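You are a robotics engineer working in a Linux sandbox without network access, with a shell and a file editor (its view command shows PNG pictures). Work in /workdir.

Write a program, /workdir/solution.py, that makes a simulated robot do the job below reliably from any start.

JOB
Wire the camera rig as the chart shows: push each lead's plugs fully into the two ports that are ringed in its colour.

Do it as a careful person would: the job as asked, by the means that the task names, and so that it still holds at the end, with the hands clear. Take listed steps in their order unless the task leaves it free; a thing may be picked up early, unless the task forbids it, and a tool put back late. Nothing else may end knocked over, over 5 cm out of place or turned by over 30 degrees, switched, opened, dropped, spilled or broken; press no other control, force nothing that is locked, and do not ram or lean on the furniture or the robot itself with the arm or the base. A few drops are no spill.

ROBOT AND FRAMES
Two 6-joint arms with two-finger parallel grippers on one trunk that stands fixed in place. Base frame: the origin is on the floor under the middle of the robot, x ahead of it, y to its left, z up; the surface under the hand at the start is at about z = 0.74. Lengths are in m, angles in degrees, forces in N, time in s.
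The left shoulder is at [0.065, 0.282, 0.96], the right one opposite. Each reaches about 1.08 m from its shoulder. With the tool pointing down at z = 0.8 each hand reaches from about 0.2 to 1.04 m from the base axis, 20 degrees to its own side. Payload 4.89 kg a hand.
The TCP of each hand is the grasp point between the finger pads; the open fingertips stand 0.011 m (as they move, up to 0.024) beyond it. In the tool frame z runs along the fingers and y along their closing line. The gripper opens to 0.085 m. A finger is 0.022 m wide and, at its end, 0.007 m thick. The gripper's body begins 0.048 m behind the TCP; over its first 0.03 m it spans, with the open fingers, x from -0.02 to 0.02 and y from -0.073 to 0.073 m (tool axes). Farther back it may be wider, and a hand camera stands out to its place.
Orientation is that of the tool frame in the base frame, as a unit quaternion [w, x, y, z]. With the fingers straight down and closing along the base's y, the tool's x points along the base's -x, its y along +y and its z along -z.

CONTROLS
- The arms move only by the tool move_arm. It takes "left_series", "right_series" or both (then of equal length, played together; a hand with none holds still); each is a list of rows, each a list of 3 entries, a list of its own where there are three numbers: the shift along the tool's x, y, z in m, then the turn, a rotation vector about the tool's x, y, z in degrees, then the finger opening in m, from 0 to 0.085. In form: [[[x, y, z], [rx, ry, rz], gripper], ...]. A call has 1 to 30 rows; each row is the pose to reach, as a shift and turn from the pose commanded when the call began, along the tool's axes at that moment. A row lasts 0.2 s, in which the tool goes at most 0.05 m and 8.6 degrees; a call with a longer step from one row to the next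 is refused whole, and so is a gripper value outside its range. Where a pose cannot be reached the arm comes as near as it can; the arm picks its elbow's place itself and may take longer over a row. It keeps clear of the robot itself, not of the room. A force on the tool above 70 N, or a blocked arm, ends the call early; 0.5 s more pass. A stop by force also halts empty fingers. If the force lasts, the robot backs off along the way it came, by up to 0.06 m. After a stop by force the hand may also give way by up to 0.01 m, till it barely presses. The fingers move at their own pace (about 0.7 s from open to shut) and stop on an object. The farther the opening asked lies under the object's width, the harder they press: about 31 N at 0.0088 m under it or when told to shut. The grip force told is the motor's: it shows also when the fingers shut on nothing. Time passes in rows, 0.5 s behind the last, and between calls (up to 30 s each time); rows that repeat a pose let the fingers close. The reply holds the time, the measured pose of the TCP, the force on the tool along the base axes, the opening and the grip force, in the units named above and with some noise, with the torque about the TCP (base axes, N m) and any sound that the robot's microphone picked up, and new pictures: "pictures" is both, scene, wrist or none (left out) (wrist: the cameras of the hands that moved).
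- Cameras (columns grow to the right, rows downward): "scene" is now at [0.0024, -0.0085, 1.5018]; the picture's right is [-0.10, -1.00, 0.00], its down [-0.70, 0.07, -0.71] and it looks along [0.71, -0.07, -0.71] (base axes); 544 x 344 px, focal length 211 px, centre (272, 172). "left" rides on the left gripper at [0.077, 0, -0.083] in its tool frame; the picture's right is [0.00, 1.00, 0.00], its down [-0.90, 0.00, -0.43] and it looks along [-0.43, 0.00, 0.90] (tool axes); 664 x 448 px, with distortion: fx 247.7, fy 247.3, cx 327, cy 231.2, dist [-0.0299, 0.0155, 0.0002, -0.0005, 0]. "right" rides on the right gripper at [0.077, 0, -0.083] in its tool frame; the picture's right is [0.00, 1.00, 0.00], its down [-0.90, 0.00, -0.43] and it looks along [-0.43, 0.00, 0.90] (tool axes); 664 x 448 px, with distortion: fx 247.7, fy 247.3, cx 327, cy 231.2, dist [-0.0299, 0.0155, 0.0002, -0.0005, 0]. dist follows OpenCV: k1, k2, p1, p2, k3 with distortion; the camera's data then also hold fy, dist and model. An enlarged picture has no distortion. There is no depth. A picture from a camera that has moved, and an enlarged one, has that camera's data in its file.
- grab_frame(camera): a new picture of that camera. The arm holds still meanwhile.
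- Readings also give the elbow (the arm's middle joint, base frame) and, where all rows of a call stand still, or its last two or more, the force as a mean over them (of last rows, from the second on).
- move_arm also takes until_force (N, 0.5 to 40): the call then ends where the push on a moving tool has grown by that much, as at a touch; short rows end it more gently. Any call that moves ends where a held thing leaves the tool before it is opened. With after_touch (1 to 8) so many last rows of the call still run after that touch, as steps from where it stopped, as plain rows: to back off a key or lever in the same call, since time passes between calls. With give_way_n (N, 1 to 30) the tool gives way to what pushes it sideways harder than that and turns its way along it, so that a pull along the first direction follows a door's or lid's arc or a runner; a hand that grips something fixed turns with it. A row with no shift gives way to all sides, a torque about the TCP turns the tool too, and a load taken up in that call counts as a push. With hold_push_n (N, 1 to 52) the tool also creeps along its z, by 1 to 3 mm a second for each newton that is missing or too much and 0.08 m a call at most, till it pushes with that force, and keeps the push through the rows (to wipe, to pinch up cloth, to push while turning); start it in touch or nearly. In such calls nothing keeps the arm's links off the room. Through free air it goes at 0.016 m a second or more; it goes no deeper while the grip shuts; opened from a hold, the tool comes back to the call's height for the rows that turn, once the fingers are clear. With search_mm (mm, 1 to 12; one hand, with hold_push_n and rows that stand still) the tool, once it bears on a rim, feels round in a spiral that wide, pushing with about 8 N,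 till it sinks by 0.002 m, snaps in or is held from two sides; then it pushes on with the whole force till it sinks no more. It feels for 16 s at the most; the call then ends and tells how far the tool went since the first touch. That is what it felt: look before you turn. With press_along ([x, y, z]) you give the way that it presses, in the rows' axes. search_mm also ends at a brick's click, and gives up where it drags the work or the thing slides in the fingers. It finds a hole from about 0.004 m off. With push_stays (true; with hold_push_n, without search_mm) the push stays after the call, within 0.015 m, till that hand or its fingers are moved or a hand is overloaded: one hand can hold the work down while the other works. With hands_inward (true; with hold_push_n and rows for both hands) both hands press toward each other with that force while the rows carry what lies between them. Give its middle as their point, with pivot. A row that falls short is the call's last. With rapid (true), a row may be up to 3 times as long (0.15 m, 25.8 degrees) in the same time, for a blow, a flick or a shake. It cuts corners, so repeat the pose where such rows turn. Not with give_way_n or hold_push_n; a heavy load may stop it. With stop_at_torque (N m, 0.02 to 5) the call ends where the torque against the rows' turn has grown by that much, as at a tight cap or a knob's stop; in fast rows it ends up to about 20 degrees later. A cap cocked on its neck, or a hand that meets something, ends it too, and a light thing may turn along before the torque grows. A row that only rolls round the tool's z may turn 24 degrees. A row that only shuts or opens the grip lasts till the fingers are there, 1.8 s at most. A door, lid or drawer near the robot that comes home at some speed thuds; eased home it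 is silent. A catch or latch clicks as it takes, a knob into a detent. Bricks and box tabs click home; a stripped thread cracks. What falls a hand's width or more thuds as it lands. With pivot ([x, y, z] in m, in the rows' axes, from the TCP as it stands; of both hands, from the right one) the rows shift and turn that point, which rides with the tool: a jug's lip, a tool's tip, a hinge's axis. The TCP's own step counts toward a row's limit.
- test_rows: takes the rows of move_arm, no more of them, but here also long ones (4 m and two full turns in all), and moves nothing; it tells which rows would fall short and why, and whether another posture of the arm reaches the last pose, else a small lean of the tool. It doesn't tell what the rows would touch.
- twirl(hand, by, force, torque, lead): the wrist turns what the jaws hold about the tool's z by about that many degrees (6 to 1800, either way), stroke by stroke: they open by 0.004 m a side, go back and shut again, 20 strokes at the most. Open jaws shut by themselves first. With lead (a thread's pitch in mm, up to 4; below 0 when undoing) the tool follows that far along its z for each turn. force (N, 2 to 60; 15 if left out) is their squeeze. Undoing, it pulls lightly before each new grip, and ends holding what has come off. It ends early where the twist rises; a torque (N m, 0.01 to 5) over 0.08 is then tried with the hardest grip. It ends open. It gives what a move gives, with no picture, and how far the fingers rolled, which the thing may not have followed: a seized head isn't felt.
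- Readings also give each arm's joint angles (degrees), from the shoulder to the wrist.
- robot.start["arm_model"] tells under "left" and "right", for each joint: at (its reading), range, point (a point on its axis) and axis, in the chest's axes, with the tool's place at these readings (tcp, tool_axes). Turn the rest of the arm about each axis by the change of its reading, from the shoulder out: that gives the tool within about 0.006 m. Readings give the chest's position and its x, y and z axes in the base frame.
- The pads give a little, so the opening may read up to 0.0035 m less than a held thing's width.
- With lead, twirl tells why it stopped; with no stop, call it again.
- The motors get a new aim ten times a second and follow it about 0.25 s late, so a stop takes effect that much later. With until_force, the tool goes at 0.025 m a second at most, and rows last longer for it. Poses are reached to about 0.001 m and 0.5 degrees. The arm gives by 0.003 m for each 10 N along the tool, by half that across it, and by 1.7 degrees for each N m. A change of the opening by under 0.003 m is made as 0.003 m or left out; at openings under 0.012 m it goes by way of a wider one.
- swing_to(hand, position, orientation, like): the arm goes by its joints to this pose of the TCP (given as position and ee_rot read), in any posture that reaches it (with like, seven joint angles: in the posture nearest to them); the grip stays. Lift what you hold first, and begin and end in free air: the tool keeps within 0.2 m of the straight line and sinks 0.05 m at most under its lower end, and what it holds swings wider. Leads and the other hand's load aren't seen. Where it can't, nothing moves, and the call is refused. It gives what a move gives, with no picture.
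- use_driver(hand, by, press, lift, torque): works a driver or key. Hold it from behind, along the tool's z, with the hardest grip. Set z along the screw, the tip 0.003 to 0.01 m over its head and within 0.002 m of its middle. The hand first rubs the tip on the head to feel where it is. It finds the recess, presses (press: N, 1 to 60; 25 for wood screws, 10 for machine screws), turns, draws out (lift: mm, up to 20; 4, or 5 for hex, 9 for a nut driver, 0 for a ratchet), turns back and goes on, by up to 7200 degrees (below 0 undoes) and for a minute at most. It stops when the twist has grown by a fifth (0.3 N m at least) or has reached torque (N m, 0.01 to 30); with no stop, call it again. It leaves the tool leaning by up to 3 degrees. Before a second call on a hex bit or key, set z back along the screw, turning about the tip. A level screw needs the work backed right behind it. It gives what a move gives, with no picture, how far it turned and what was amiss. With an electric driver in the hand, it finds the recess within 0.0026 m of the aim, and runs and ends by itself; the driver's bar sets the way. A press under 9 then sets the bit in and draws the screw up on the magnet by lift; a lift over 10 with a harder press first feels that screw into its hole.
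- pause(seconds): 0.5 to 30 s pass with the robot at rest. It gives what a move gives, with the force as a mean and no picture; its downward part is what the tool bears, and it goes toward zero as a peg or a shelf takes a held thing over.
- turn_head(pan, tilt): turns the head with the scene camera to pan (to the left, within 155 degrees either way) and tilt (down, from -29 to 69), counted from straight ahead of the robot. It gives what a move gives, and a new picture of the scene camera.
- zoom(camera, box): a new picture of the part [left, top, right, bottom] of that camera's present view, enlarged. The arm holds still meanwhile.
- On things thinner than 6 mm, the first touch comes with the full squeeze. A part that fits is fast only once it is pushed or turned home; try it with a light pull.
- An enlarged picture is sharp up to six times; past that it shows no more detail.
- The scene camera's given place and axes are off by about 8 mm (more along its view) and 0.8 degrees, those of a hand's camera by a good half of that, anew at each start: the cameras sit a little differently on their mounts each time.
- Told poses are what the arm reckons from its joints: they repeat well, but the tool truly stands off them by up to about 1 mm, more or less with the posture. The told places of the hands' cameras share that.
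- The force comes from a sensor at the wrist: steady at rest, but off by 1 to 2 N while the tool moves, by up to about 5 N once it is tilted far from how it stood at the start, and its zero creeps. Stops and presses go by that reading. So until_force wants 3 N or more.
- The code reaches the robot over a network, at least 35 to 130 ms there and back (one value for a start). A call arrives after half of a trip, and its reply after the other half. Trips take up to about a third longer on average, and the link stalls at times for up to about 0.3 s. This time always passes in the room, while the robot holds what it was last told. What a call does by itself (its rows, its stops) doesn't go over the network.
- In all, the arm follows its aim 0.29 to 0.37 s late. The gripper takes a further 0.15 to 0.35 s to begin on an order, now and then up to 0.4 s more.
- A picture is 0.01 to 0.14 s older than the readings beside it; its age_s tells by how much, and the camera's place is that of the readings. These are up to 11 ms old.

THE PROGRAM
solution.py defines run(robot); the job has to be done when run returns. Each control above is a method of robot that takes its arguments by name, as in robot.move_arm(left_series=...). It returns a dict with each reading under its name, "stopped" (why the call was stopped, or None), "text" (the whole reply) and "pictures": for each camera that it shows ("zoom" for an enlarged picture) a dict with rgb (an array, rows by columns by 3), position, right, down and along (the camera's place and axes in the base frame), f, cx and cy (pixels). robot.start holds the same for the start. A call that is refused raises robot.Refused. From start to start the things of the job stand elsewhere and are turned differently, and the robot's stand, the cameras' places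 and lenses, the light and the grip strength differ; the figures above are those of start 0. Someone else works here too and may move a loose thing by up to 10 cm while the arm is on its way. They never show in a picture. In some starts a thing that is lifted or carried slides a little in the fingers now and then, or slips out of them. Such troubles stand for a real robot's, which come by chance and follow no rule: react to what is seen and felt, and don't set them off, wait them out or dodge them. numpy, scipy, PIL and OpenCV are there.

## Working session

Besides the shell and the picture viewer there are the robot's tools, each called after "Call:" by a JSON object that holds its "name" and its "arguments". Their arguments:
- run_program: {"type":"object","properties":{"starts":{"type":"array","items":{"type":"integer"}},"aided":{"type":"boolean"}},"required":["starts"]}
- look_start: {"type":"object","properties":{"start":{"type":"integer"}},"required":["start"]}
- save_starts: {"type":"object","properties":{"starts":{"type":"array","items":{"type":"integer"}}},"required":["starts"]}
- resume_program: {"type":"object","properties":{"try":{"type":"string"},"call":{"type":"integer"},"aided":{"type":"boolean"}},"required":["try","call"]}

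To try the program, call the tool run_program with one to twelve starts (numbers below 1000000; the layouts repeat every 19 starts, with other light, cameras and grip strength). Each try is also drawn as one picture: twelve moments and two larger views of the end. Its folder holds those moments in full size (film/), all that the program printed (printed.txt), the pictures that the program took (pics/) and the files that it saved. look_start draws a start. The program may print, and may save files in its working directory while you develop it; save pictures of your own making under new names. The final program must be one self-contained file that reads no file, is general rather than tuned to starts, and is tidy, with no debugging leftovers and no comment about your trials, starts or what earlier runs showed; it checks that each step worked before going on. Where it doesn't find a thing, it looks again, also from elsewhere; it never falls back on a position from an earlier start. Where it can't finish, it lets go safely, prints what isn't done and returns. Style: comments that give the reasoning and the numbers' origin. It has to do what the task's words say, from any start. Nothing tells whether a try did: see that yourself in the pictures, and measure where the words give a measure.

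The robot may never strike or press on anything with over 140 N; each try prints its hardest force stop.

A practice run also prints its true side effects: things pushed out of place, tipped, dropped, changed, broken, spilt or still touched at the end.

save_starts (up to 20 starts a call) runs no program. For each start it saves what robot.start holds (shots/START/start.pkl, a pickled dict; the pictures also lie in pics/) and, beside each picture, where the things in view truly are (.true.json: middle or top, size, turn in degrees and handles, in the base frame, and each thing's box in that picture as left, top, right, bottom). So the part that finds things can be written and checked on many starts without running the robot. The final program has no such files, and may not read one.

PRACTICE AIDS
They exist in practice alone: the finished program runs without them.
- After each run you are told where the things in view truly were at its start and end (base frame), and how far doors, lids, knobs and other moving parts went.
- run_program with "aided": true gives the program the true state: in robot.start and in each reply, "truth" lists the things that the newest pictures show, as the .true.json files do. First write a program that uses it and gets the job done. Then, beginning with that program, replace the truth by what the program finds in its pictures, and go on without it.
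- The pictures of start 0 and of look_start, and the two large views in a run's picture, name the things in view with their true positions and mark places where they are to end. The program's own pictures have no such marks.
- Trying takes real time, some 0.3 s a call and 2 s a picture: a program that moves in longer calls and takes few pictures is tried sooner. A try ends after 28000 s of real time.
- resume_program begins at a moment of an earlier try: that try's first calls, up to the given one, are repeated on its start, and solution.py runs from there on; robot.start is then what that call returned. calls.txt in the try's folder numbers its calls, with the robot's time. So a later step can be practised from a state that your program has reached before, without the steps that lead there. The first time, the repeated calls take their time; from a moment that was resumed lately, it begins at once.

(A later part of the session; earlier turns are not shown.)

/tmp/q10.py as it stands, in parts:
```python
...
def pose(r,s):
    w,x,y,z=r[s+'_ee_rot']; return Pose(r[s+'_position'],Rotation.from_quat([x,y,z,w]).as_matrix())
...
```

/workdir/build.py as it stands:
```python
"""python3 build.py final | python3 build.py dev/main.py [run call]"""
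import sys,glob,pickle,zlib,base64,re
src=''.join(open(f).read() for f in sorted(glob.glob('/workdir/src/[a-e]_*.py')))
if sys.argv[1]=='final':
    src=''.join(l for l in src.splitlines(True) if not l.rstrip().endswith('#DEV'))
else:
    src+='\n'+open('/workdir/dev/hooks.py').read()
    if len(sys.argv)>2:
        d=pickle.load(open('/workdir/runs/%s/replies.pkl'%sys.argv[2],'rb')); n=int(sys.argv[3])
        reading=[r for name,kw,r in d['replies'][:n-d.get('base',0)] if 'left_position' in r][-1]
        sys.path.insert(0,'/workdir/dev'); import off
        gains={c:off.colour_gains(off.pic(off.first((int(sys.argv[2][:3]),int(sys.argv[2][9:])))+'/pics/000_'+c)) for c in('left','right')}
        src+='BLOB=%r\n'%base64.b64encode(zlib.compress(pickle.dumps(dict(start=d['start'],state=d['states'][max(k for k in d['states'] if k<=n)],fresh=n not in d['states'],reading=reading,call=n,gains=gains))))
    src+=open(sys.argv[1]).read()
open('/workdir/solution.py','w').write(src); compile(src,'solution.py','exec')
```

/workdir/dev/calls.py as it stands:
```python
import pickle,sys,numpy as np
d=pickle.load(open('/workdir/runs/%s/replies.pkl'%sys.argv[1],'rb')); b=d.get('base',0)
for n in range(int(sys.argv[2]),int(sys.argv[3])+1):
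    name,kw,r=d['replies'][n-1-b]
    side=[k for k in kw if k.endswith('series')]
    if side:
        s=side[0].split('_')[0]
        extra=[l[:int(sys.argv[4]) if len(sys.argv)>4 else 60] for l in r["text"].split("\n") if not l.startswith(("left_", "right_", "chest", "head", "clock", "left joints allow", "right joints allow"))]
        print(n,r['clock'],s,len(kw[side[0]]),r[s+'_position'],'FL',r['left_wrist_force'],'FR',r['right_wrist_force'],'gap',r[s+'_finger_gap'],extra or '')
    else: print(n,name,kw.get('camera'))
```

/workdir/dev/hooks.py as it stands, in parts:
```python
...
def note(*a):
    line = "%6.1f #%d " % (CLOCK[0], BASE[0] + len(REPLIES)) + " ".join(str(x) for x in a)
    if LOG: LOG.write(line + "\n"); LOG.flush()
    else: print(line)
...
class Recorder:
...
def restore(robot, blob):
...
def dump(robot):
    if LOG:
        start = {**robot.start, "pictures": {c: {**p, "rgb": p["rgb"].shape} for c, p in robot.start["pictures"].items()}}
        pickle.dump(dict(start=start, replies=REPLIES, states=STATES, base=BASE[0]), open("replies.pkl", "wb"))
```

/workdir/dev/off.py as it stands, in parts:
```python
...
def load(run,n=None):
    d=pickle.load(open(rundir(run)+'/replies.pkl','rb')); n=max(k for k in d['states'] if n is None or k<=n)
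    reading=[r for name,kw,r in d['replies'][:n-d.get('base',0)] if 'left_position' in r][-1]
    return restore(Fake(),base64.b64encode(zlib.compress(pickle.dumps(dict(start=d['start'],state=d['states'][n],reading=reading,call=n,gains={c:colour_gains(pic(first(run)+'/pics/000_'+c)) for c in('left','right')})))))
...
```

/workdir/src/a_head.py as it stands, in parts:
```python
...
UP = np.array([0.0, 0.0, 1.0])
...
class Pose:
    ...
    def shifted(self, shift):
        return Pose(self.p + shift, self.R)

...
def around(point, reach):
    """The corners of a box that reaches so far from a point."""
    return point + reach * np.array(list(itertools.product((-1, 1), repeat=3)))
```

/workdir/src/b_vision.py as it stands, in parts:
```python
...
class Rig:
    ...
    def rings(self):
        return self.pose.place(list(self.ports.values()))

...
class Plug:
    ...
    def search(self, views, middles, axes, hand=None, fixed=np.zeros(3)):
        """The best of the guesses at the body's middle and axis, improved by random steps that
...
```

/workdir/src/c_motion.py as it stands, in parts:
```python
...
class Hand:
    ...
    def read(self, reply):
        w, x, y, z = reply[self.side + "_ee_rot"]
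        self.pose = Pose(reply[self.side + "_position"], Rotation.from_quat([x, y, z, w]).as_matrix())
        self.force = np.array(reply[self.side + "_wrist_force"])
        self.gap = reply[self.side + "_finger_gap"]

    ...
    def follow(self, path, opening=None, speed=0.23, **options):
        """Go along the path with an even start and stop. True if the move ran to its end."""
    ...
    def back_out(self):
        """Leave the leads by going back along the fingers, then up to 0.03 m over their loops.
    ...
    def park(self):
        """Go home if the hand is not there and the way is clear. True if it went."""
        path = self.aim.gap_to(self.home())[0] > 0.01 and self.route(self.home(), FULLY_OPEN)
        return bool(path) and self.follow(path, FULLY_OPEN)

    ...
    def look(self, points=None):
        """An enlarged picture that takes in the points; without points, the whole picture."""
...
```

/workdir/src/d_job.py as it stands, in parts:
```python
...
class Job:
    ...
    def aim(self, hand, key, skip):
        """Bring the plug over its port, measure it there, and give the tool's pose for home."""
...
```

```bash
cd /workdir; awk '$1>640' runs/052_start2073/log.txt | grep -v "register\|^  0\|  feel" | grep -v "standing.*out -" | grep -v "standing.*out 0.[0-5]" | cut -c1-170 | sed -n 1,150p
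```

```text
 646.3 #424 sight ('red', 'hub') share 1.00 moved in hand [ 3.6 -0.6 -1.3] [ 0.  5. -0.] y -0.6 spare 3.3
 649.6 #426   push left 11.2 off [ 0.72 -0.1 ] F [0. 0. 0.] turn 0.37 
 650.9 #427   push left 8.6 off [-0.52 -0.07] F [0.  0.3 1.9] turn 0.21 
 652.2 #428   push left 6.4 off [-0.5  -0.07] F [-0.6 -0.4  6.2] turn 0.21 
 653.5 #429   push left 5.0 off [-0.2  -0.09] F [-2.7 -0.9 10.1] turn 0.10 
 654.8 #430    call right 3  ['heard: snap'] F [-2.2 -1.  11.2] gap 0.012
 654.8 #430   push left -0.3 off [-0.36 -0.03] F [-0.6 -0.9  9.4] turn 0.40 snap
 658.7 #433 DONE ('red', 'hub')
 664.1 #436 find 7.0 [0. 0. 0.]
 666.9 #438 find 8.4 [-1. -0.  0.]
 672.6 #441 find 7.6 [0. 0. 0.]
 675.7 #443 find 8.1 [-1. -0.  0.]
 675.7 #443 standing ('green', 'hub') out 0.9 share 2.96 of 4
 675.7 #443 standing ('purple', 'hub') out 0.9 share 3.76 of 4
 684.3 #446 find 7.9 [0. 0. 0.]
 688.6 #448 find 6.7 [0. 0. 0.]
 694.6 #451 find 8.1 [0. 0. 0.]
 699.0 #453 find 6.0 [-1. -0.  0.]
 699.0 #453 standing ('green', 'hub') out 1.0 share 4.68 of 8
 705.2 #456 find 7.1 [-0.  1.  0.]
 708.1 #458 find 8.4 [-1.  1.  0.]
 713.6 #461 find 7.6 [-1. -1.  0.]
 716.6 #463 find 8.0 [-1. -0.  0.]
 716.6 #463 standing ('green', 'hub') out 1.0 share 3.08 of 4
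 716.6 #463 standing ('purple', 'hub') out 0.8 share 3.78 of 4
 716.6 #463 standing ('yellow', 'device') out 0.6 share 2.29 of 4
 725.6 #466 find 7.9 [0. 0. 0.]
 730.0 #468 find 6.8 [-1. -0.  0.]
 736.0 #471 find 8.0 [ 0. -1.  0.]
 740.3 #473 find 6.0 [-0.  1.  0.]
 740.3 #473 standing ('green', 'hub') out 1.1 share 5.08 of 8
 744.9 #476 lying green right mid [ 0.7117 -0.0497  0.7675] rig [-28. -97.] tail -103 pitch -41 roll 17 share 0.06
 744.9 #477 lying green right mid [ 0.8336 -0.0816  0.7942] rig [  95. -125.] tail -134 pitch 62 roll 28 share 0.77
 744.9 #477 any grasp (40, 4, np.float64(0.15)) least depth 0.00
 748.1 #479 lying2 green mid [ 0.8331 -0.0821  0.794 ] rig [  94. -126.] tail -135 pitch 36 roll 53 share 0.75
 748.1 #479 any grasp (40, 4, np.float64(0.0)) least depth 0.00
 748.1 #479 spot mid [ 0.6394 -0.0706  0.7497] rig [-100. -120.] tail 79 pitch -0 roll 0 0
 754.0 #482    call right 5 stopped in row 5 (right hand): the force on the tool changed by as muc [] F [-0.3  0.   1.4] gap 0.02
 754.0 #482 descent short 0.8 miss [-0.2 -0.3  0.8] z 56.8 [-0.3  0.   1.4]
 767.5 #488    call right 6 stopped in row 6 (right hand): the force on the tool changed by as muc [] F [ 2.4 -1.2  0.6] gap 0.012
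 767.5 #488 put down short 2.3
 773.8 #493 lying green right mid [ 0.8206 -0.0981  0.7873] rig [  82. -142.] tail 42 pitch 29 roll 48 share 0.45
 773.8 #494 lying green right mid [ 0.6757 -0.1236  0.7621] rig [ -62. -172.] tail 69 pitch 16 roll 42 share 0.84
 773.8 #494 any grasp (0, 14, np.float64(0.0)) least depth 0.00
 777.8 #496 lying2 green mid [ 0.6762 -0.1235  0.7598] rig [ -61. -172.] tail 55 pitch -73 roll 6 share 0.77
 777.8 #496 ready grasp tilt 50 back 20.0 spare 4.9 depth 0.00
 783.4 #499 descent short -3.2 miss [-0.1 -0.2 -3.2] z 12.0 [ 0.1 -0.7  0.1]
 787.1 #503 find 6.8 [-16.   -0.5  -5. ]
 806.1 #513 sight ('green', 'device') share 0.82 moved in hand [ 0.5 -0.6 -2.8] [ 0.   1.4 -0. ] y -0.6 spare -0.2
 806.1 #513 SETBACK the device's green plug as the plug is held, the hand cannot bring it to the port
 815.0 #516 put down short -0.0
 823.1 #521 find 7.0 [-1.1  0.9  0. ]
 826.1 #524 lying green right mid [ 0.6869 -0.128   0.7602] rig [ -18. -178.] tail 32 pitch -44 roll 3 share 0.99
 826.1 #524 ready grasp tilt 50 back 20.0 spare 5.0 depth 0.00
 828.5 #526 lying2 green mid [ 0.6871 -0.1263  0.7579] rig [ -18. -176.] tail 32 pitch -44 roll 0 share 0.95
 828.5 #526 ready grasp tilt 50 back 20.0 spare 5.1 depth 0.00
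 833.4 #529 descent short -3.6 miss [ 0.9 -0.9 -3.6] z 15.3 [0.3 0.2 0.3]
 837.0 #533 find 6.9 [0. 0. 0.]
 854.1 #542 sight ('green', 'device') share 0.67 moved in hand [-1.5 -0.6 -0.8] [-0.   0.5  0. ] y -0.6 spare 3.4
 856.0 #545 sight ('green', 'device') share 1.38 moved in hand [-1.7 -0.6 -0.8] [-0.   0.3 -0. ] y -0.6 spare 3.5
 859.5 #547   push left 10.5 off [0.3  0.32] F [0. 0. 0.] turn 0.54 
 860.8 #548   push left 8.0 off [-0.36  0.6 ] F [-1.2 -0.9  3. ] turn 0.32 
 862.1 #549   push left 6.9 off [-0.7   0.17] F [-1.1  1.4  6.4] turn 0.45 
 863.4 #550   push left 4.8 off [-0.42 -0.25] F [-3.2  0.6 11.5] turn 0.37 
 864.6 #551   push left 4.2 off [-0.57  0.17] F [-2.8 -1.2 15.6] turn 0.69 
 865.9 #552    call right 3  ['heard: snap'] F [-3.1 -0.1 16.6] gap 0.016
 865.9 #552   push left 0.0 off [-0.36 -0.23] F [-0.7  0.4 15.5] turn 0.18 snap
 870.0 #555 DONE ('green', 'device')
 876.0 #558 find 7.7 [0. 0. 0.]
 879.0 #560 find 8.8 [0. 0. 0.]
 884.2 #563 find 7.9 [0. 0. 0.]
 887.1 #565 find 8.1 [-1.  -0.1  0. ]
 887.1 #565 standing ('green', 'hub') out 1.0 share 3.20 of 4
 887.1 #565 standing ('orange', 'device') out 0.9 share 2.20 of 4
 887.1 #565 standing ('purple', 'hub') out 1.0 share 2.77 of 4
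 896.1 #568 find 7.7 [ 0.1 -1.   0. ]
 900.5 #570 find 6.8 [-1.1  0.9  0. ]
 906.6 #573 find 7.9 [ 0.1 -1.   0. ]
 911.0 #575 find 5.5 [-0.1  1.   0. ]
 911.0 #575 standing ('green', 'hub') out 0.9 share 4.83 of 8
 911.0 #575 standing ('orange', 'device') out 0.9 share 4.50 of 8
 911.0 #575 standing ('purple', 'hub') out 1.0 share 4.91 of 8
 911.0 #575 DONE ('green', 'hub')
 918.2 #578 find 7.6 [0. 0. 0.]
 921.5 #580 find 8.8 [-1.1  0.9  0. ]
 927.7 #583 find 7.8 [ 0.1 -1.   0. ]
 931.4 #585 find 8.2 [-1.  -0.1  0. ]
 931.4 #585 standing ('green', 'hub') out 0.8 share 2.80 of 4
 931.4 #585 standing ('orange', 'device') out 0.8 share 2.03 of 4
 931.4 #585 standing ('purple', 'hub') out 0.9 share 2.65 of 4
 940.5 #588 find 7.8 [0. 0. 0.]
 944.8 #590 find 6.8 [-1.  -0.1  0. ]
 950.7 #593 find 8.0 [0. 0. 0.]
 955.2 #595 find 5.4 [0. 0. 0.]
 955.2 #595 standing ('green', 'hub') out 0.7 share 5.00 of 8
 955.2 #595 standing ('orange', 'device') out 0.9 share 4.23 of 8
 955.2 #595 standing ('purple', 'hub') out 0.9 share 4.25 of 8
 962.4 #598 find 7.5 [0. 0. 0.]
 965.4 #600 find 8.8 [0. 0. 0.]
 971.5 #603 find 7.7 [-1.  -0.1  0. ]
 975.2 #605 find 8.2 [-1.  -0.1  0. ]
 975.2 #605 standing ('green', 'hub') out 0.9 share 3.14 of 4
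 975.2 #605 standing ('orange', 'device') out 1.0 share 1.96 of 4
 975.2 #605 standing ('purple', 'hub') out 0.8 share 2.38 of 4
 984.5 #608 find 7.8 [1.  0.1 0. ]
 988.9 #610 find 6.7 [-1.  -0.1  0. ]
 994.8 #613 find 7.9 [-0.9 -1.1  0. ]
 999.0 #615 find 5.4 [0. 0. 0.]
 999.0 #615 standing ('orange', 'device') out 0.9 share 4.59 of 8
1010.3 #619   push left 1.5 off [-0.51 -0.31] F [0. 0. 0.] turn 0.19 
1011.6 #620   push left 1.4 off [-0.46 -0.24] F [-2.5 -0.8  5.2] turn 0.42 
1012.9 #621   push left 0.3 off [-0.24 -0.25] F [-3.  -1.4  9.6] turn 0.44 
1014.1 #622   push left 0.3 off [-0.29 -0.26] F [-1.8 -0.7 15.6] turn 0.65 
1015.5 #623   push left 0.2 off [-0.25 -0.24] F [-2.9  2.5 22.1] turn 0.33 
1016.8 #624   push left 0.2 off [-0.24 -0.01] F [-1.   1.  25.9] turn 0.45 
1018.0 #625   push left -1.6 off [-0.08  0.12] F [-1.5  1.3 29.5] turn 0.70 
1019.3 #626   push left -3.9 off [-0.47  0.21] F [-0.9 -1.1 32.6] turn 0.42 
1023.4 #629 DONE ('orange', 'device')
1025.3 #631 find 7.2 [1.  0.1 0. ]
1028.3 #633 find 9.0 [-1.1  0.9  0. ]
1034.4 #636 find 8.1 [-1.  -0.1  0. ]
1037.2 #638 find 7.3 [-1.  -0.1  0. ]
1037.2 #638 standing ('green', 'hub') out 0.9 share 3.04 of 4
1037.2 #638 standing ('purple', 'hub') out 0.7 share 2.24 of 4
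1037.2 #638 DONE ('purple', 'hub')
1046.0 #641 find 7.2 [1.  0.1 0. ]
1048.9 #643 find 9.0 [-1.  -0.1  0. ]
1054.1 #646 find 8.0 [0. 0. 0.]
1057.8 #648 find 7.3 [-1.  -0.1  0. ]
1057.8 #648 standing ('green', 'hub') out 0.8 share 2.87 of 4
1057.8 #648 standing ('green', 'device') out 0.8 share 1.52 of 4
1057.8 #648 standing ('purple', 'hub') out 1.2 share 2.03 of 4
1066.6 #651 find 7.9 [0. 0. 0.]
1070.8 #653 find 6.6 [-1.  -0.1  0. ]
1076.8 #656 find 8.0 [0. 0. 0.]
1081.1 #658 find 5.9 [0. 0. 0.]
1081.1 #658 standing ('purple', 'hub') out 1.4 share 3.90 of 8
1087.5 #661 find 7.3 [0. 0. 0.]
1090.4 #663 find 9.0 [-1.1  0.9  0. ]
1096.4 #666 find 8.1 [-1.  -0.1  0. ]
1100.0 #668 find 7.3 [-1.  -0.1  0. ]
1100.0 #668 standing ('green', 'hub') out 1.0 share 3.21 of 4
1100.0 #668 standing ('purple', 'hub') out 0.9 share 2.50 of 4
1108.3 #671 find 7.8 [0. 0. 0.]
1112.7 #673 find 6.7 [-1.  -0.1  0. ]
1118.4 #676 find 7.9 [ 0.1 -1.   0. ]
1122.8 #678 find 6.0 [0. 0. 0.]
1122.8 #678 standing ('green', 'hub') out 0.8 share 5.43 of 8
1122.8 #678 DONE ('purple', 'hub')
1128.9 #681 find 7.2 [0. 0. 0.]
```

```bash
cd /workdir; grep -n "standing ('green', 'device')\|pop\|heard" runs/052_start2073/log.txt | cut -c1-170; awk '$1>240 && $1<275' runs/052_start2073/log.txt | cut -c1-170; cat dev/sheet.py; ls runs/052_start2073/pics | sed -n 1,400p | grep png | tr '\n' ' ' | cut -c1-1500
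```

```text
21:  72.9 #52    call left 3  ['heard: snap'] F [-2.1  0.6 13.7] gap 0.012
39: 111.8 #80    call left 3  ['heard: snap'] F [-2.  -1.6 14. ] gap 0.012
56: 150.2 #107    call left 3  ['heard: snap'] F [-1.7 -1.4 15.4] gap 0.016
74: 188.6 #134    call right 3  ['heard: snap'] F [-2.3 -1.2 14.5] gap 0.012
92: 227.6 #162    call right 3  ['heard: snap'] F [-2.8 -0.8 14.8] gap 0.012
109: 265.0 #188    call right 3  ['heard: snap'] F [-6.1 -0.8 12. ] gap 0.016
122: 286.0 #201 standing ('green', 'device') out -0.6 share 2.56 of 4
153: 346.5 #243    call right 3  ['heard: snap'] F [-2.2 -2.9 16.9] gap 0.016
186: 422.8 #291    call left 3  ['heard: snap'] F [-2.6 -0.2 11.9] gap 0.016
211: 481.8 #326    call left 3  ['heard: snap'] F [-1.8 -1.9 13.3] gap 0.012
236: 542.6 #361    call right 3  ['heard: snap'] F [-3.4 -2.  15.4] gap 0.012
263: 602.8 #397    call left 3  ['heard: snap'] F [-0.7  1.2  9.7] gap 0.012
266: 609.6 #401    call left 11  ['heard: pop'] F [-0.6 -0.2 -0.2] gap 0.0852
288: 654.8 #430    call right 3  ['heard: snap'] F [-2.2 -1.  11.2] gap 0.012
303: 675.7 #443 standing ('green', 'device') out -0.7 share 0.07 of 4
320: 699.0 #453 standing ('green', 'device') out -0.9 share 0.00 of 8
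333: 716.6 #463 standing ('green', 'device') out -0.8 share 0.00 of 4
350: 740.3 #473 standing ('green', 'device') out -0.9 share 0.00 of 8
403: 865.9 #552    call right 3  ['heard: snap'] F [-3.1 -0.1 16.6] gap 0.016
418: 887.1 #565 standing ('green', 'device') out -0.1 share 1.53 of 4
450: 931.4 #585 standing ('green', 'device') out -0.1 share 1.59 of 4
481: 975.2 #605 standing ('green', 'device') out 0.0 share 1.78 of 4
519:1037.2 #638 standing ('green', 'device') out 0.2 share 1.41 of 4
540:1057.8 #648 standing ('green', 'device') out 0.8 share 1.52 of 4
556:1081.1 #658 standing ('green', 'device') out -0.4 share 3.04 of 8
570:1100.0 #668 standing ('green', 'device') out 0.1 share 1.44 of 4
600:1140.1 #688 standing ('green', 'device') out -0.0 share 1.39 of 4
 244.4 #174    call right 5 stopped in row 5 (right hand): the force on the tool changed by as muc [] F [3.8 1.6 0.4] gap 0.0236
 244.4 #174 descent short -0.8 miss [ 1.1 -0.5 -0.8] z 4.5 [3.8 1.6 0.4]
 248.1 #178 find 9.5 [-1. -0.  0.]
 248.1 #178 register [11] 11 rig mm/deg [ 0.77 -0.09  0.02] nudges [ 0.   0.4 -0.3 -0.   0.2  0.2]
 256.5 #182 register [2, 2] 4 rig mm/deg [-0.07 -0.37  0.01] nudges [ 0.2 -0.2 -0.4  0.1  0.1  0.1  0.3  0.5  0.2 -0.2  0.2  0.1]
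 256.5 #182 sight ('green', 'device') share 0.90 moved in hand [ 1.4 -0.6 -0.7] [ 0.   0.8 -0. ] y -0.6 spare 5.3
 259.8 #184   push left 9.9 off [-0.1   0.54] F [0. 0. 0.] turn 0.25 
 261.2 #185   push left 7.7 off [-0.47  0.17] F [0.1 0.4 2.9] turn 0.10 
 262.4 #186   push left 6.3 off [-0.55  0.26] F [-4.  -0.3  8.7] turn 0.24 
 263.7 #187   push left 5.0 off [-0.7  -0.12] F [-0.9  1.3 11.1] turn 0.67 
 265.0 #188    call right 3  ['heard: snap'] F [-6.1 -0.8 12. ] gap 0.016
 265.0 #188   push left -0.0 off [-0.22  0.2 ] F [-4.7 -0.3 11.1] turn 0.28 snap
 268.9 #191 DONE ('green', 'device')
 274.5 #194 find 10.1 [0. 0. 0.]
 274.5 #194 register [9] 9 rig mm/deg [ 0.42  0.3  -0.04] nudges [ 0.   0.3 -0.1  0.4  0.2  0.6]
# contact sheet of the zooms between two call numbers: run start from to [width cols]
exec(open('/workdir/dev/off.py').read())
a=[int(x) for x in sys.argv[1:]]; R=tuple(a[:2]); z=zooms(R); out=[]; w=a[4] if len(a)>4 else 400
for c in sorted(z):
    if a[2]<=c<=a[3]:
        im=cv2.resize(pic(rundir(R)+'/pics/%03d_zoom'%z[c][0])['rgb'],(w,w*27//40),interpolation=cv2.INTER_AREA); cv2.putText(im,str(c),(4,18),0,0.6,(255,0,0),2); out.append(im)
sheet(out,a[5] if len(a)>5 else 4)
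000_left.png 000_right.png 000_scene.png 001_zoom.png 002_zoom.png 004_zoom.png 005_zoom.png 008_zoom.png 010_zoom.png 013_zoom.png 015_zoom.png 019_zoom.png 021_zoom.png 024_zoom.png 026_zoom.png 030_zoom.png 034_zoom.png 038_zoom.png 039_zoom.png 041_zoom.png 050_zoom.png 054_zoom.png 055_zoom.png 071_zoom.png 072_zoom.png 075_zoom.png 083_zoom.png 087_zoom.png 088_zoom.png 105_zoom.png 106_zoom.png 108_zoom.png 117_zoom.png 121_zoom.png 122_zoom.png 137_zoom.png 138_zoom.png 140_zoom.png 148_zoom.png 152_zoom.png 153_zoom.png 168_zoom.png 169_zoom.png 171_zoom.png 179_zoom.png 182_zoom.png 183_zoom.png 199_zoom.png 200_zoom.png 202_zoom.png 210_zoom.png 213_zoom.png 214_zoom.png 227_zoom.png 230_zoom.png 233_zoom.png 235_zoom.png 237_zoom.png 238_zoom.png 241_zoom.png 254_zoom.png 255_zoom.png 257_zoom.png 264_zoom.png 269_zoom.png 270_zoom.png 272_zoom.png 273_zoom.png 287_zoom.png 288_zoom.png 290_zoom.png 303_zoom.png 304_zoom.png 306_zoom.png 314_zoom.png 325_zoom.png 326_zoom.png 339_zoom.png 340_zoom.png 342_zoom.png 349_zoom.png 360_zoom.png 361_zoom.png 376_zoom.png 377_zoom.png 379_zoom.png 386_zoom.png 397_zoom.png 398_zoom.png 413_zoom.png 414_zoom.png 416_zoom.png 424_zoom.png 435_zoom.png 436_zoom.png 438_zoom.png 439_zoom.png 451_zoom.png 452_zoom.png 454_zoom.png 462_zoom.png 472_zoom.png 473_zoom.png 486_zoom.png 488_zoom.png 491_zoom.png 493_zoom.png 496_zoom.png 498_zoom.png 502_zoom.png 504_zoom.png 507_zoom.png 509_zoom.png 512_zoom.png 514_zoom.png 517
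```

```bash
cd /workdir; python3 dev/calls.py runs/052_start2073 397 405 260 2>&1 | head -30; python3 dev/sheet.py 52 2073 376 424 450 3
```

```text
Traceback (most recent call last):
  File "/workdir/dev/calls.py", line 2, in <module>
    d=pickle.load(open('/workdir/runs/%s/replies.pkl'%sys.argv[1],'rb')); b=d.get('base',0)
                  ~~~~^^^^^^^^^^^^^^^^^^^^^^^^^^^^^^^^^^^^^^^^^^^^^^^^^
FileNotFoundError: [Errno 2] No such file or directory: '/workdir/runs/runs/052_start2073/replies.pkl'
```

View /workdir/dev/m1.png

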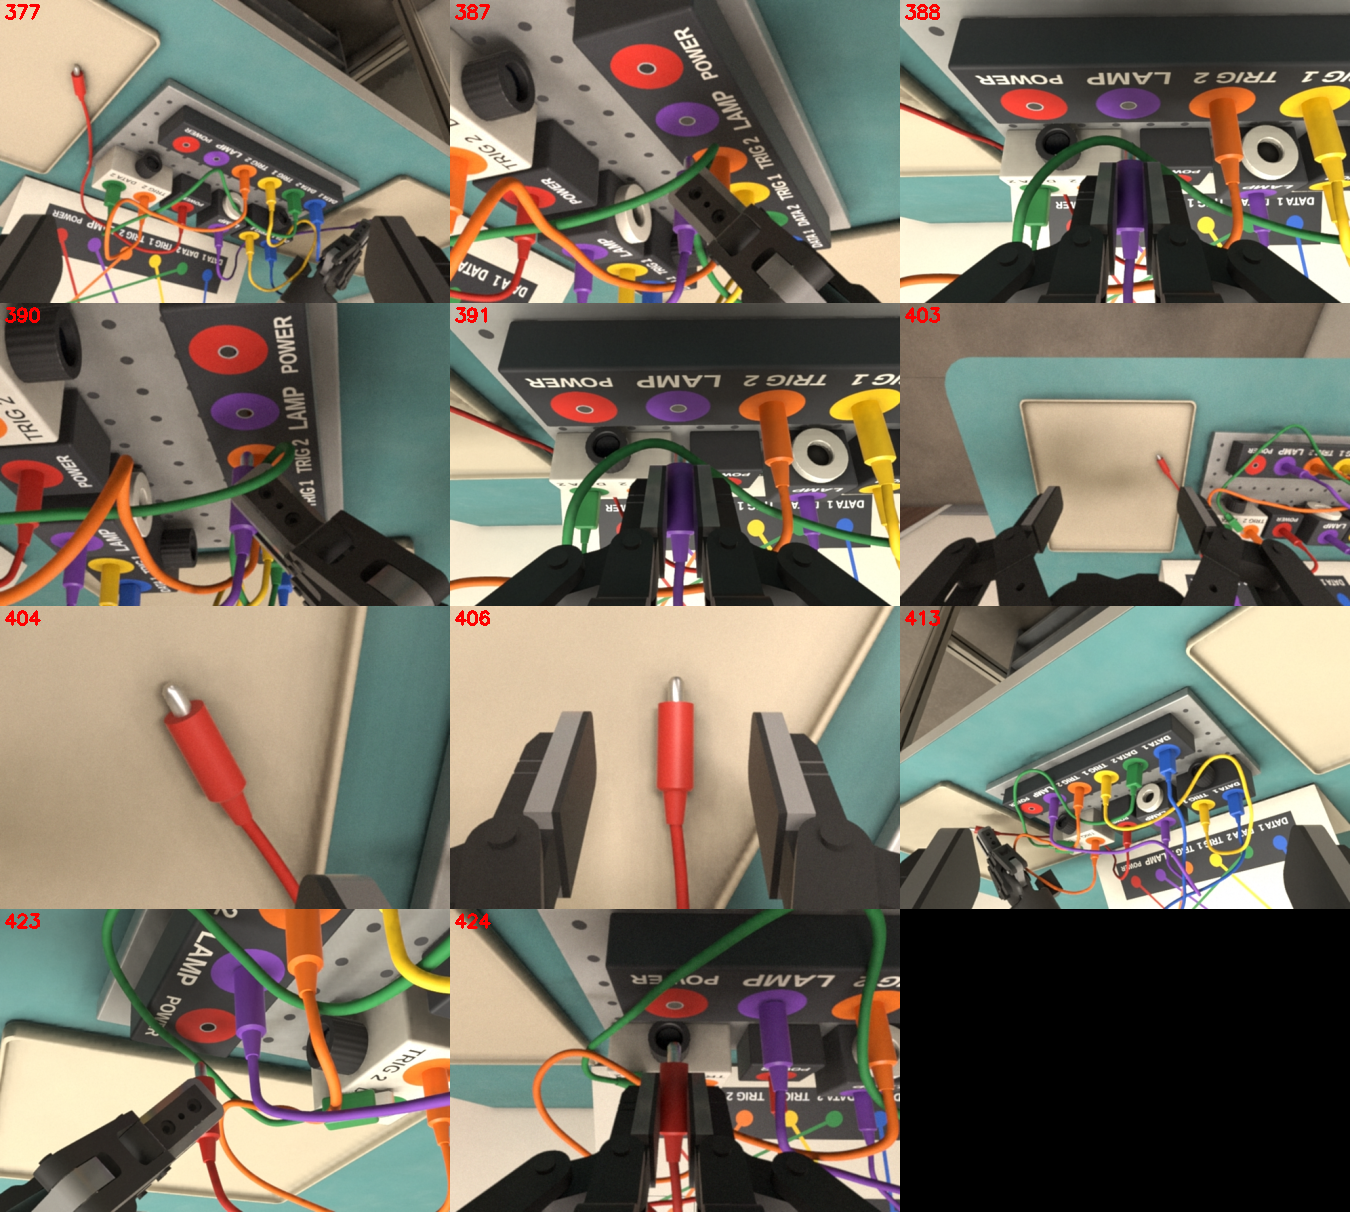

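```bash
cd /workdir; python3 dev/calls.py 052_start2073 397 403 300; python3 - <<'EOF'
import pickle
d=pickle.load(open('/workdir/runs/052_start2073/replies.pkl','rb')); print(sorted(d['states']))
EOF
grep -c "pop" runs/0[2-5]*/log.txt | grep -v ":0"
```

```text
397 602.8 left 3 [0.724, -0.0192, 0.8071] FL [-0.7, 1.2, 9.7] FR [2.7, -0.7, 0.5] gap 0.012 ['heard: snap']
398 604.1 left 3 [0.724, -0.0191, 0.8071] FL [-1.2, 0.1, 0.5] FR [2.5, -0.8, 0.8] gap 0.012 
399 605.4 left 1 [0.7239, -0.0192, 0.8071] FL [-1.7, -0.3, 0.0] FR [2.7, -0.8, 0.7] gap 0.0244 
400 606.7 left 3 [0.6914, -0.0182, 0.8444] FL [-0.5, -0.1, -0.1] FR [3.0, -1.2, 0.1] gap 0.0244 
401 609.6 left 11 [0.4897, 0.3057, 1.0295] FL [-0.6, -0.2, -0.2] FR [2.8, -0.9, 0.1] gap 0.0852 ['heard: pop']
402 612.9 right 13 [0.715, -0.2614, 0.9129] FL [-0.5, -0.2, 0.0] FR [0.2, 0.4, 0.2] gap 0.0852 
403 zoom right
[28, 55, 83, 110, 137, 165, 191, 246, 294, 329, 364, 400, 433, 518, 555, 575, 629, 638, 678, 699]
runs/021_start37/log.txt:1
runs/023_start2020/log.txt:1
runs/028_start2044/log.txt:1
runs/040_start2048/log.txt:1
runs/052_start2073/log.txt:1
```

```bash
cd /workdir; cat > dev/m9.py <<'EOF'
def run(robot):
    robot=Recorder(robot)
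    try:
        job=restore(robot,BLOB)
        left,right=job.hands
        left.back_out(); note("backed",left.pose.p,left.force)
        right.look(around(left.pose.p,0.1))
        left.park(); note("parked",left.popped)
        left.look(around(job.rig.rings().mean(0),0.15))
        print(left.popped)
    except Exception: note(traceback.format_exc()); print("CRASH")
    dump(robot)
EOF
python3 build.py dev/m9.py 052_start2073 400
```

```text
(no output)
```

Call:
{"name": "resume_program", "arguments": {"try": "052_start2073", "call": 400}}

```text
start 2073: the program ran to its end; ended at 611 s after 4 calls; force stops 0; side effects: none; picture: runs/053_start2073/film.png
truly, at the start (base frame, m): blue lead middle [0.81, 0.463, 0.746]; blue plug middle [0.692, 0.475, 0.75], turned -86.0 degrees; blue plug middle [0.694, 0.435, 0.75], turned -86.0 degrees; yellow lead middle [0.816, 0.381, 0.746]; yellow plug middle [0.695, 0.393, 0.75], turned -86.0 degrees; yellow plug middle [0.698, 0.353, 0.75], turned -86.0 degrees; purple lead middle [0.822, 0.3, 0.746]; purple plug middle [0.703, 0.311, 0.75], turned -86.0 degrees; purple plug middle [0.706, 0.271, 0.75], turned -86.0 degrees; red lead middle [0.823, -0.2, 0.746]; red plug middle [0.705, -0.18, 0.75], turned -90.0 degrees; red plug middle [0.705, -0.22, 0.75], turned -90.0 degrees; orange lead middle [0.823, -0.282, 0.746]; orange plug middle [0.703, -0.262, 0.75], turned -90.0 degrees; orange plug middle [0.703, -0.302, 0.75], turned -90.0 degrees; green lead middle [0.822, -0.364, 0.746]
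truly, at the end (base frame, m): blue lead middle [0.813, 0.136, 0.897]; blue plug middle [0.747, 0.156, 0.795], turned -92.0 degrees; blue plug middle [0.861, 0.179, 0.807], turned -90.0 degrees; yellow lead middle [0.806, 0.156, 0.829]; yellow plug middle [0.744, 0.069, 0.792], turned -160.0 degrees; yellow plug middle [0.86, 0.135, 0.804], turned -91.0 degrees; purple lead middle [0.8, 0.081, 0.873]; purple plug middle [0.741, -0.019, 0.795], turned -162.0 degrees; purple plug middle [0.858, 0.075, 0.812], turned -89.0 degrees; red lead middle [0.88, -0.089, 0.789]; red plug middle [0.856, 0.011, 0.8], turned -93.0 degrees; red plug middle [0.755, -0.19, 0.751], turned -52.0 degrees; orange lead middle [0.803, -0.067, 0.821]; orange plug middle [0.855, -0.049, 0.804], turned -94.0 degrees; orange plug middle [0.743, 0.025, 0.792], turned -31.0 degrees; green lead middle [0.717, -0.023, 0.794]
True
```

```bash
cd /workdir; cat runs/053_start2073/log.txt; ls runs/053_start2073/pics runs/053_start2073/film; python3 - <<'EOF'
import cv2,glob,numpy as np
f=sorted(glob.glob('/workdir/runs/053_start2073/pics/*zoom.png'))
cv2.imwrite('/workdir/dev/m1.png',np.hstack([cv2.imread(x) for x in f[-2:]]))
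EOF
```

```text
 608.0 #401 backed [ 0.6588 -0.0167  0.8883] [ 4.8  0.6 -2.3]
 610.9 #403    call left 10  ['heard: pop'] F [-0.7 -0.6 -0.2] gap 0.0852
 610.9 #403 parked True
runs/053_start2073/film:
00_0s.png
01_26s.png
02_63s.png
03_85s.png
04_110s.png
05_140s.png
06_198s.png
07_248s.png
08_310s.png
09_387s.png
10_534s.png
11_611s.png

runs/053_start2073/pics:
451_zoom.json
451_zoom.png
453_zoom.json
453_zoom.png
```

View /workdir/dev/m1.png

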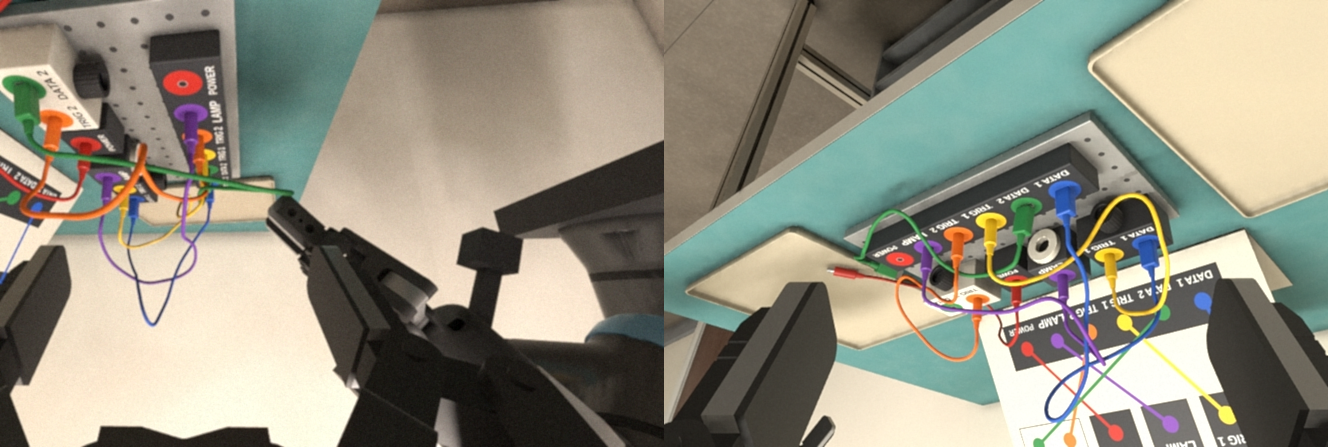

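```bash
cd /workdir; cat > dev/m9.py <<'EOF'
def run(robot):
    robot=Recorder(robot)
    try:
        job=restore(robot,BLOB)
        left,right=job.hands
        f0=left.force; z=left.aim.R[:,2]
        right.look(around(left.pose.p,0.1))
        ok=left.follow([left.aim.shifted(-0.1*z)],until_force=3); note("back",ok,left.pose.p,left.force-f0)
        right.look(around(left.pose.p,0.1))
        ok=left.follow([left.aim.shifted(UP*0.04+[0.03,0,0])],until_force=3); note("up",ok,left.pose.p,left.force-f0)
        right.look(around(left.pose.p,0.1))
        ok=left.follow([left.aim.shifted(-0.1*z)],until_force=3); note("back",ok,left.pose.p,left.force-f0)
        right.look(around(left.pose.p,0.1))
        left.park(); note("parked",left.popped)
        print(left.popped)
    except Exception: note(traceback.format_exc()); print("CRASH")
    dump(robot)
EOF
python3 build.py dev/m9.py 052_start2073 400; cat > dev/z4.py <<'EOF'
import cv2,glob,numpy as np,sys
d=sorted(glob.glob('/workdir/runs/*'))[-1]; print(open(d+'/log.txt').read()[-2500:])
f=sorted(glob.glob(d+'/pics/*zoom.png')); ims=[cv2.resize(cv2.imread(x),(560,378))[::-1,::-1] for x in f][-6:]
ims+=[ims[0]*0]*(len(ims)%2)
cv2.imwrite('/workdir/dev/m1.png',np.vstack([np.hstack(ims[i:i+2]) for i in range(0,len(ims),2)]))
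EOF
```

```text
(no output)
```

Call:
{"name": "resume_program", "arguments": {"try": "052_start2073", "call": 400}}

```text
start 2073: the program ran to its end; ended at 620 s after 8 calls; force stops 0; side effects: none; picture: runs/054_start2073/film.png
truly, at the start (base frame, m): blue lead middle [0.81, 0.463, 0.746]; blue plug middle [0.692, 0.475, 0.75], turned -86.0 degrees; blue plug middle [0.694, 0.435, 0.75], turned -86.0 degrees; yellow lead middle [0.816, 0.381, 0.746]; yellow plug middle [0.695, 0.393, 0.75], turned -86.0 degrees; yellow plug middle [0.698, 0.353, 0.75], turned -86.0 degrees; purple lead middle [0.822, 0.3, 0.746]; purple plug middle [0.703, 0.311, 0.75], turned -86.0 degrees; purple plug middle [0.706, 0.271, 0.75], turned -86.0 degrees; red lead middle [0.823, -0.2, 0.746]; red plug middle [0.705, -0.18, 0.75], turned -90.0 degrees; red plug middle [0.705, -0.22, 0.75], turned -90.0 degrees; orange lead middle [0.823, -0.282, 0.746]; orange plug middle [0.703, -0.262, 0.75], turned -90.0 degrees; orange plug middle [0.703, -0.302, 0.75], turned -90.0 degrees; green lead middle [0.822, -0.364, 0.746]
truly, at the end (base frame, m): blue lead middle [0.813, 0.136, 0.897]; blue plug middle [0.747, 0.156, 0.795], turned -92.0 degrees; blue plug middle [0.861, 0.179, 0.807], turned -90.0 degrees; yellow lead middle [0.807, 0.156, 0.829]; yellow plug middle [0.744, 0.069, 0.792], turned -160.0 degrees; yellow plug middle [0.86, 0.135, 0.804], turned -91.0 degrees; purple lead middle [0.8, 0.079, 0.874]; purple plug middle [0.742, -0.019, 0.795], turned -162.0 degrees; purple plug middle [0.858, 0.075, 0.812], turned -89.0 degrees; red lead middle [0.88, -0.089, 0.789]; red plug middle [0.856, 0.011, 0.8], turned -93.0 degrees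; red plug middle [0.755, -0.19, 0.751], turned -52.0 degrees; orange lead middle [0.794, -0.071, 0.849]; orange plug middle [0.855, -0.049, 0.804], turned -94.0 degrees; orange plug middle [0.742, 0.025, 0.792], turned -30.0 degrees; green lead middle [0.761, -0.021, 0.821]
False
```

```bash
cd /workdir; python3 dev/z4.py
```

```text
 609.0 #402    call left 4 stopped in row 2 (left hand): the force on the tool changed by as much [] F [-0.4 -0.2 -0.4] gap 0.0244
 609.0 #402 back False [ 0.6733 -0.0176  0.8634] [ 0.1 -0.1 -0.3]
 612.0 #404 up True [ 0.7036 -0.0178  0.9036] [-0.9 -0.2 -0.5]
 617.1 #406 back True [ 0.6367 -0.0159  0.9777] [-0.7  0.1 -0.8]
 619.9 #408 parked False
```

View /workdir/dev/m1.png

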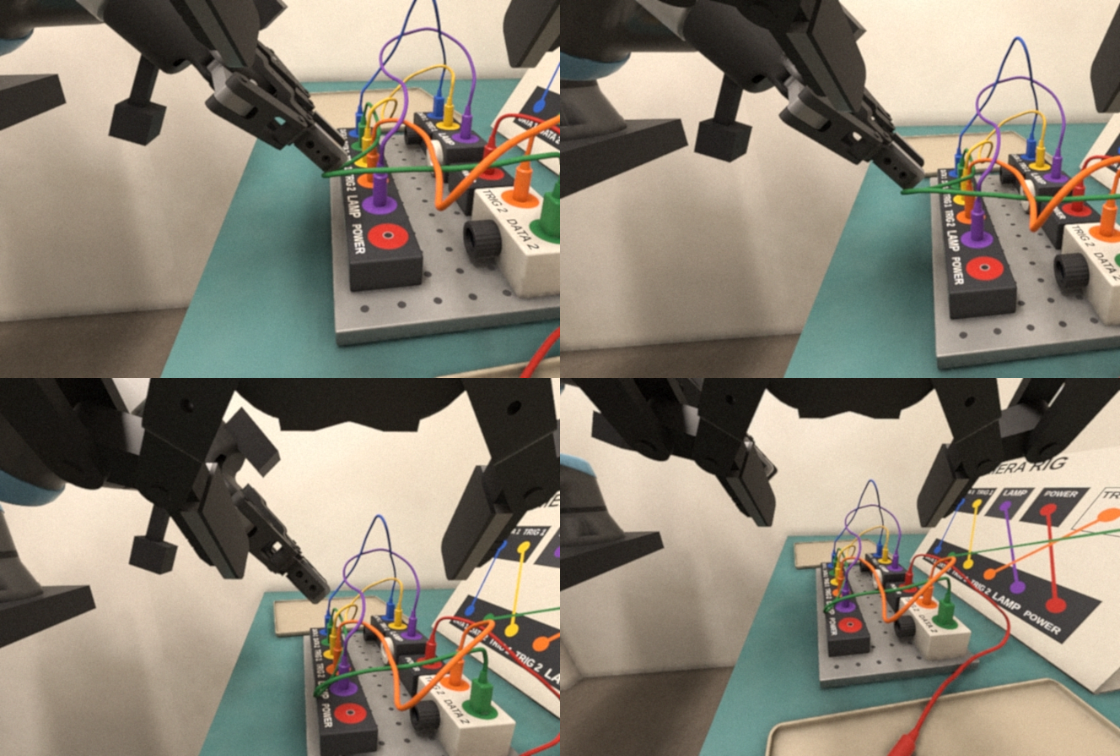

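```bash
cd /workdir; cat > dev/m9.py <<'EOF'
def run(robot):
    robot=Recorder(robot)
    try:
        job=restore(robot,BLOB)
        left,right=job.hands
        f0=left.force; z=left.aim.R[:,2]
        ok=left.follow([left.aim.shifted(UP*0.05)]); note("up",ok,left.pose.p,left.force-f0)
        right.look(around(left.pose.p,0.1))
        left.park(); note("parked",left.popped)
        right.look(around(job.rig.rings().mean(0),0.1))
        print(left.popped)
    except Exception: note(traceback.format_exc()); print("CRASH")
    dump(robot)
EOF
python3 build.py dev/m9.py 052_start2073 400
```

```text
(no output)
```

Call:
{"name": "resume_program", "arguments": {"try": "052_start2073", "call": 400}}

```text
start 2073: the program ran to its end; ended at 611 s after 4 calls; force stops 0; side effects: none; picture: runs/055_start2073/film.png
truly, at the start (base frame, m): blue lead middle [0.81, 0.463, 0.746]; blue plug middle [0.692, 0.475, 0.75], turned -86.0 degrees; blue plug middle [0.694, 0.435, 0.75], turned -86.0 degrees; yellow lead middle [0.816, 0.381, 0.746]; yellow plug middle [0.695, 0.393, 0.75], turned -86.0 degrees; yellow plug middle [0.698, 0.353, 0.75], turned -86.0 degrees; purple lead middle [0.822, 0.3, 0.746]; purple plug middle [0.703, 0.311, 0.75], turned -86.0 degrees; purple plug middle [0.706, 0.271, 0.75], turned -86.0 degrees; red lead middle [0.823, -0.2, 0.746]; red plug middle [0.705, -0.18, 0.75], turned -90.0 degrees; red plug middle [0.705, -0.22, 0.75], turned -90.0 degrees; orange lead middle [0.823, -0.282, 0.746]; orange plug middle [0.703, -0.262, 0.75], turned -90.0 degrees; orange plug middle [0.703, -0.302, 0.75], turned -90.0 degrees; green lead middle [0.822, -0.364, 0.746]
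truly, at the end (base frame, m): blue lead middle [0.813, 0.136, 0.897]; blue plug middle [0.747, 0.156, 0.795], turned -92.0 degrees; blue plug middle [0.861, 0.179, 0.807], turned -90.0 degrees; yellow lead middle [0.806, 0.156, 0.829]; yellow plug middle [0.744, 0.069, 0.792], turned -160.0 degrees; yellow plug middle [0.86, 0.135, 0.804], turned -91.0 degrees; purple lead middle [0.8, 0.08, 0.874]; purple plug middle [0.741, -0.019, 0.795], turned -162.0 degrees; purple plug middle [0.858, 0.075, 0.812], turned -89.0 degrees; red lead middle [0.88, -0.089, 0.789]; red plug middle [0.856, 0.011, 0.8], turned -93.0 degrees; red plug middle [0.755, -0.19, 0.751], turned -52.0 degrees; orange lead middle [0.793, -0.071, 0.851]; orange plug middle [0.855, -0.049, 0.804], turned -94.0 degrees; orange plug middle [0.743, 0.025, 0.792], turned -31.0 degrees; green lead middle [0.762, -0.022, 0.822]
False
```

```bash
cd /workdir; python3 dev/z4.py
```

```text
 608.0 #401 up True [ 0.6914 -0.0179  0.8938] [ 0.1  0.7 -1.3]
 611.1 #403 parked False
```

View /workdir/dev/m1.png

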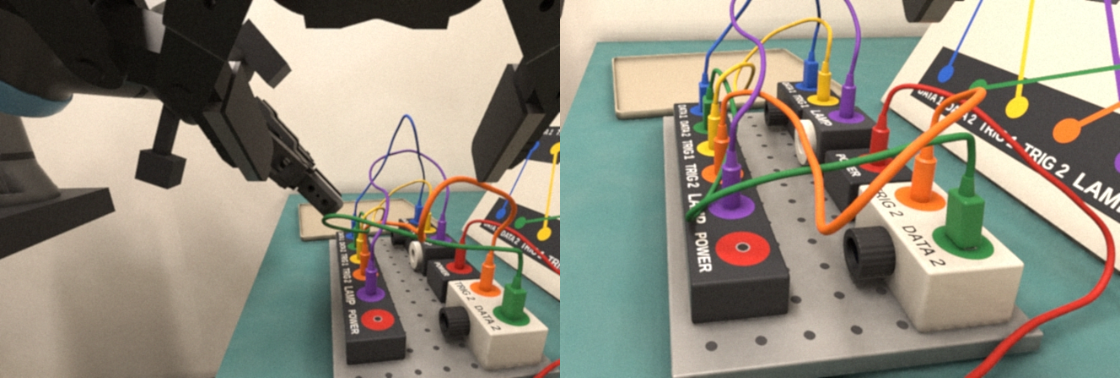

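```bash
cd /workdir; for f in runs/02[2-9]_*/log.txt runs/04[0-9]_*/log.txt runs/05[0-2]_*/log.txt; do python3 - $f <<'EOF'
import sys,re
L=open(sys.argv[1]).read().split('\n')
for i,l in enumerate(L):
    m=re.search(r'push left (-?[\d.]+) .* F \[0\. 0\. 0\.\]',l)
    if m and float(m[1])<6:
        j=i; seq=[]
        while j<len(L) and 'DONE' not in L[j] and 'SETBACK' not in L[j]:
            mm=re.search(r'push left (-?[\d.]+) .* F \[.*?(-?[\d.]+) *\]',L[j])
            if mm: seq.append(mm[1]+'@'+mm[2])
            j+=1
        key=re.search(r"\('.*'\)",L[j]); key=key[0] if key else '?'
        bef=[re.search(r'out (\S+)',x)[1] for x in L[:i] if 'standing '+key in x]
        aft=[re.search(r'out (\S+)',x)[1] for x in L[j:] if 'standing '+key in x]
        print(sys.argv[1].split('/')[1],key,'before',bef[-4:],'after',aft[:3],' '.join(seq[:7]))
EOF
done
```

```text
023_start2020 ('yellow', 'device') before ['1.5', '1.2', '1.5', '1.5'] after ['1.5', '1.5'] 1.2@0. 1.1@7.4 -0.2@13. -0.3@19.9 -2.1@24.2
025_start2034 ('purple', 'hub') before ['2.2', '2.1', '1.7', '2.1'] after ['-0.3'] 2.2@0. 2.2@6. 0.1@9.5 0.0@16.6 -1.1@21. -3.8@23.
040_start2048 ('blue', 'hub') before ['3.0', '2.9', '3.0', '2.9'] after ['-0.1', '0.8', '0.8'] 2.6@0. 2.6@8.6 -0.5@9.1 -0.7@18.2 -0.7@23.4 -0.8@31.3 -0.9@40.1
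040_start2048 ('blue', 'hub') before ['0.8', '0.8', '0.9', '0.8'] after ['-0.1'] 1.0@0. 1.0@8. 0.1@13.1 0.0@21.2 -0.1@27.1 -0.1@35.6
040_start2053 ('red', 'hub') before ['1.1', '1.4', '1.3', '1.3'] after ['-0.3'] 0.7@0. 0.6@7.2 -0.7@11.2 -0.8@17.3 -0.9@23.8 -1.5@29.9 -5.7@29.7
049_start2048 ('blue', 'device') before ['0.9', '0.9', '0.9', '0.9'] after ['-0.2', '-0.2'] 0.6@0. 0.6@5.3 -0.2@10.7 -0.3@16.6 -0.5@24.3 -0.7@31.3 -0.7@38.9
051_start2061 ('orange', 'hub') before ['0.8', '0.8', '0.7', '0.7'] after ['0.8', '0.8', '0.7'] 0.8@0. 0.8@6.5 0.7@12.4 0.5@19.1 -3.6@18.
051_start2061 ('yellow', 'hub') before ['1.1', '1.0', '1.0', '1.0'] after ['0.7', '0.7'] 0.9@0. 0.8@6.4 0.7@13.2 -0.5@17.1 -4.0@17.5
052_start2073 ('orange', 'device') before ['0.8', '0.9', '1.0', '0.9'] after ['0.1', '-0.1', '-0.5'] 1.5@0. 1.4@5.2 0.3@9.6 0.3@15.6 0.2@22.1 0.2@25.9 -1.6@29.5
```

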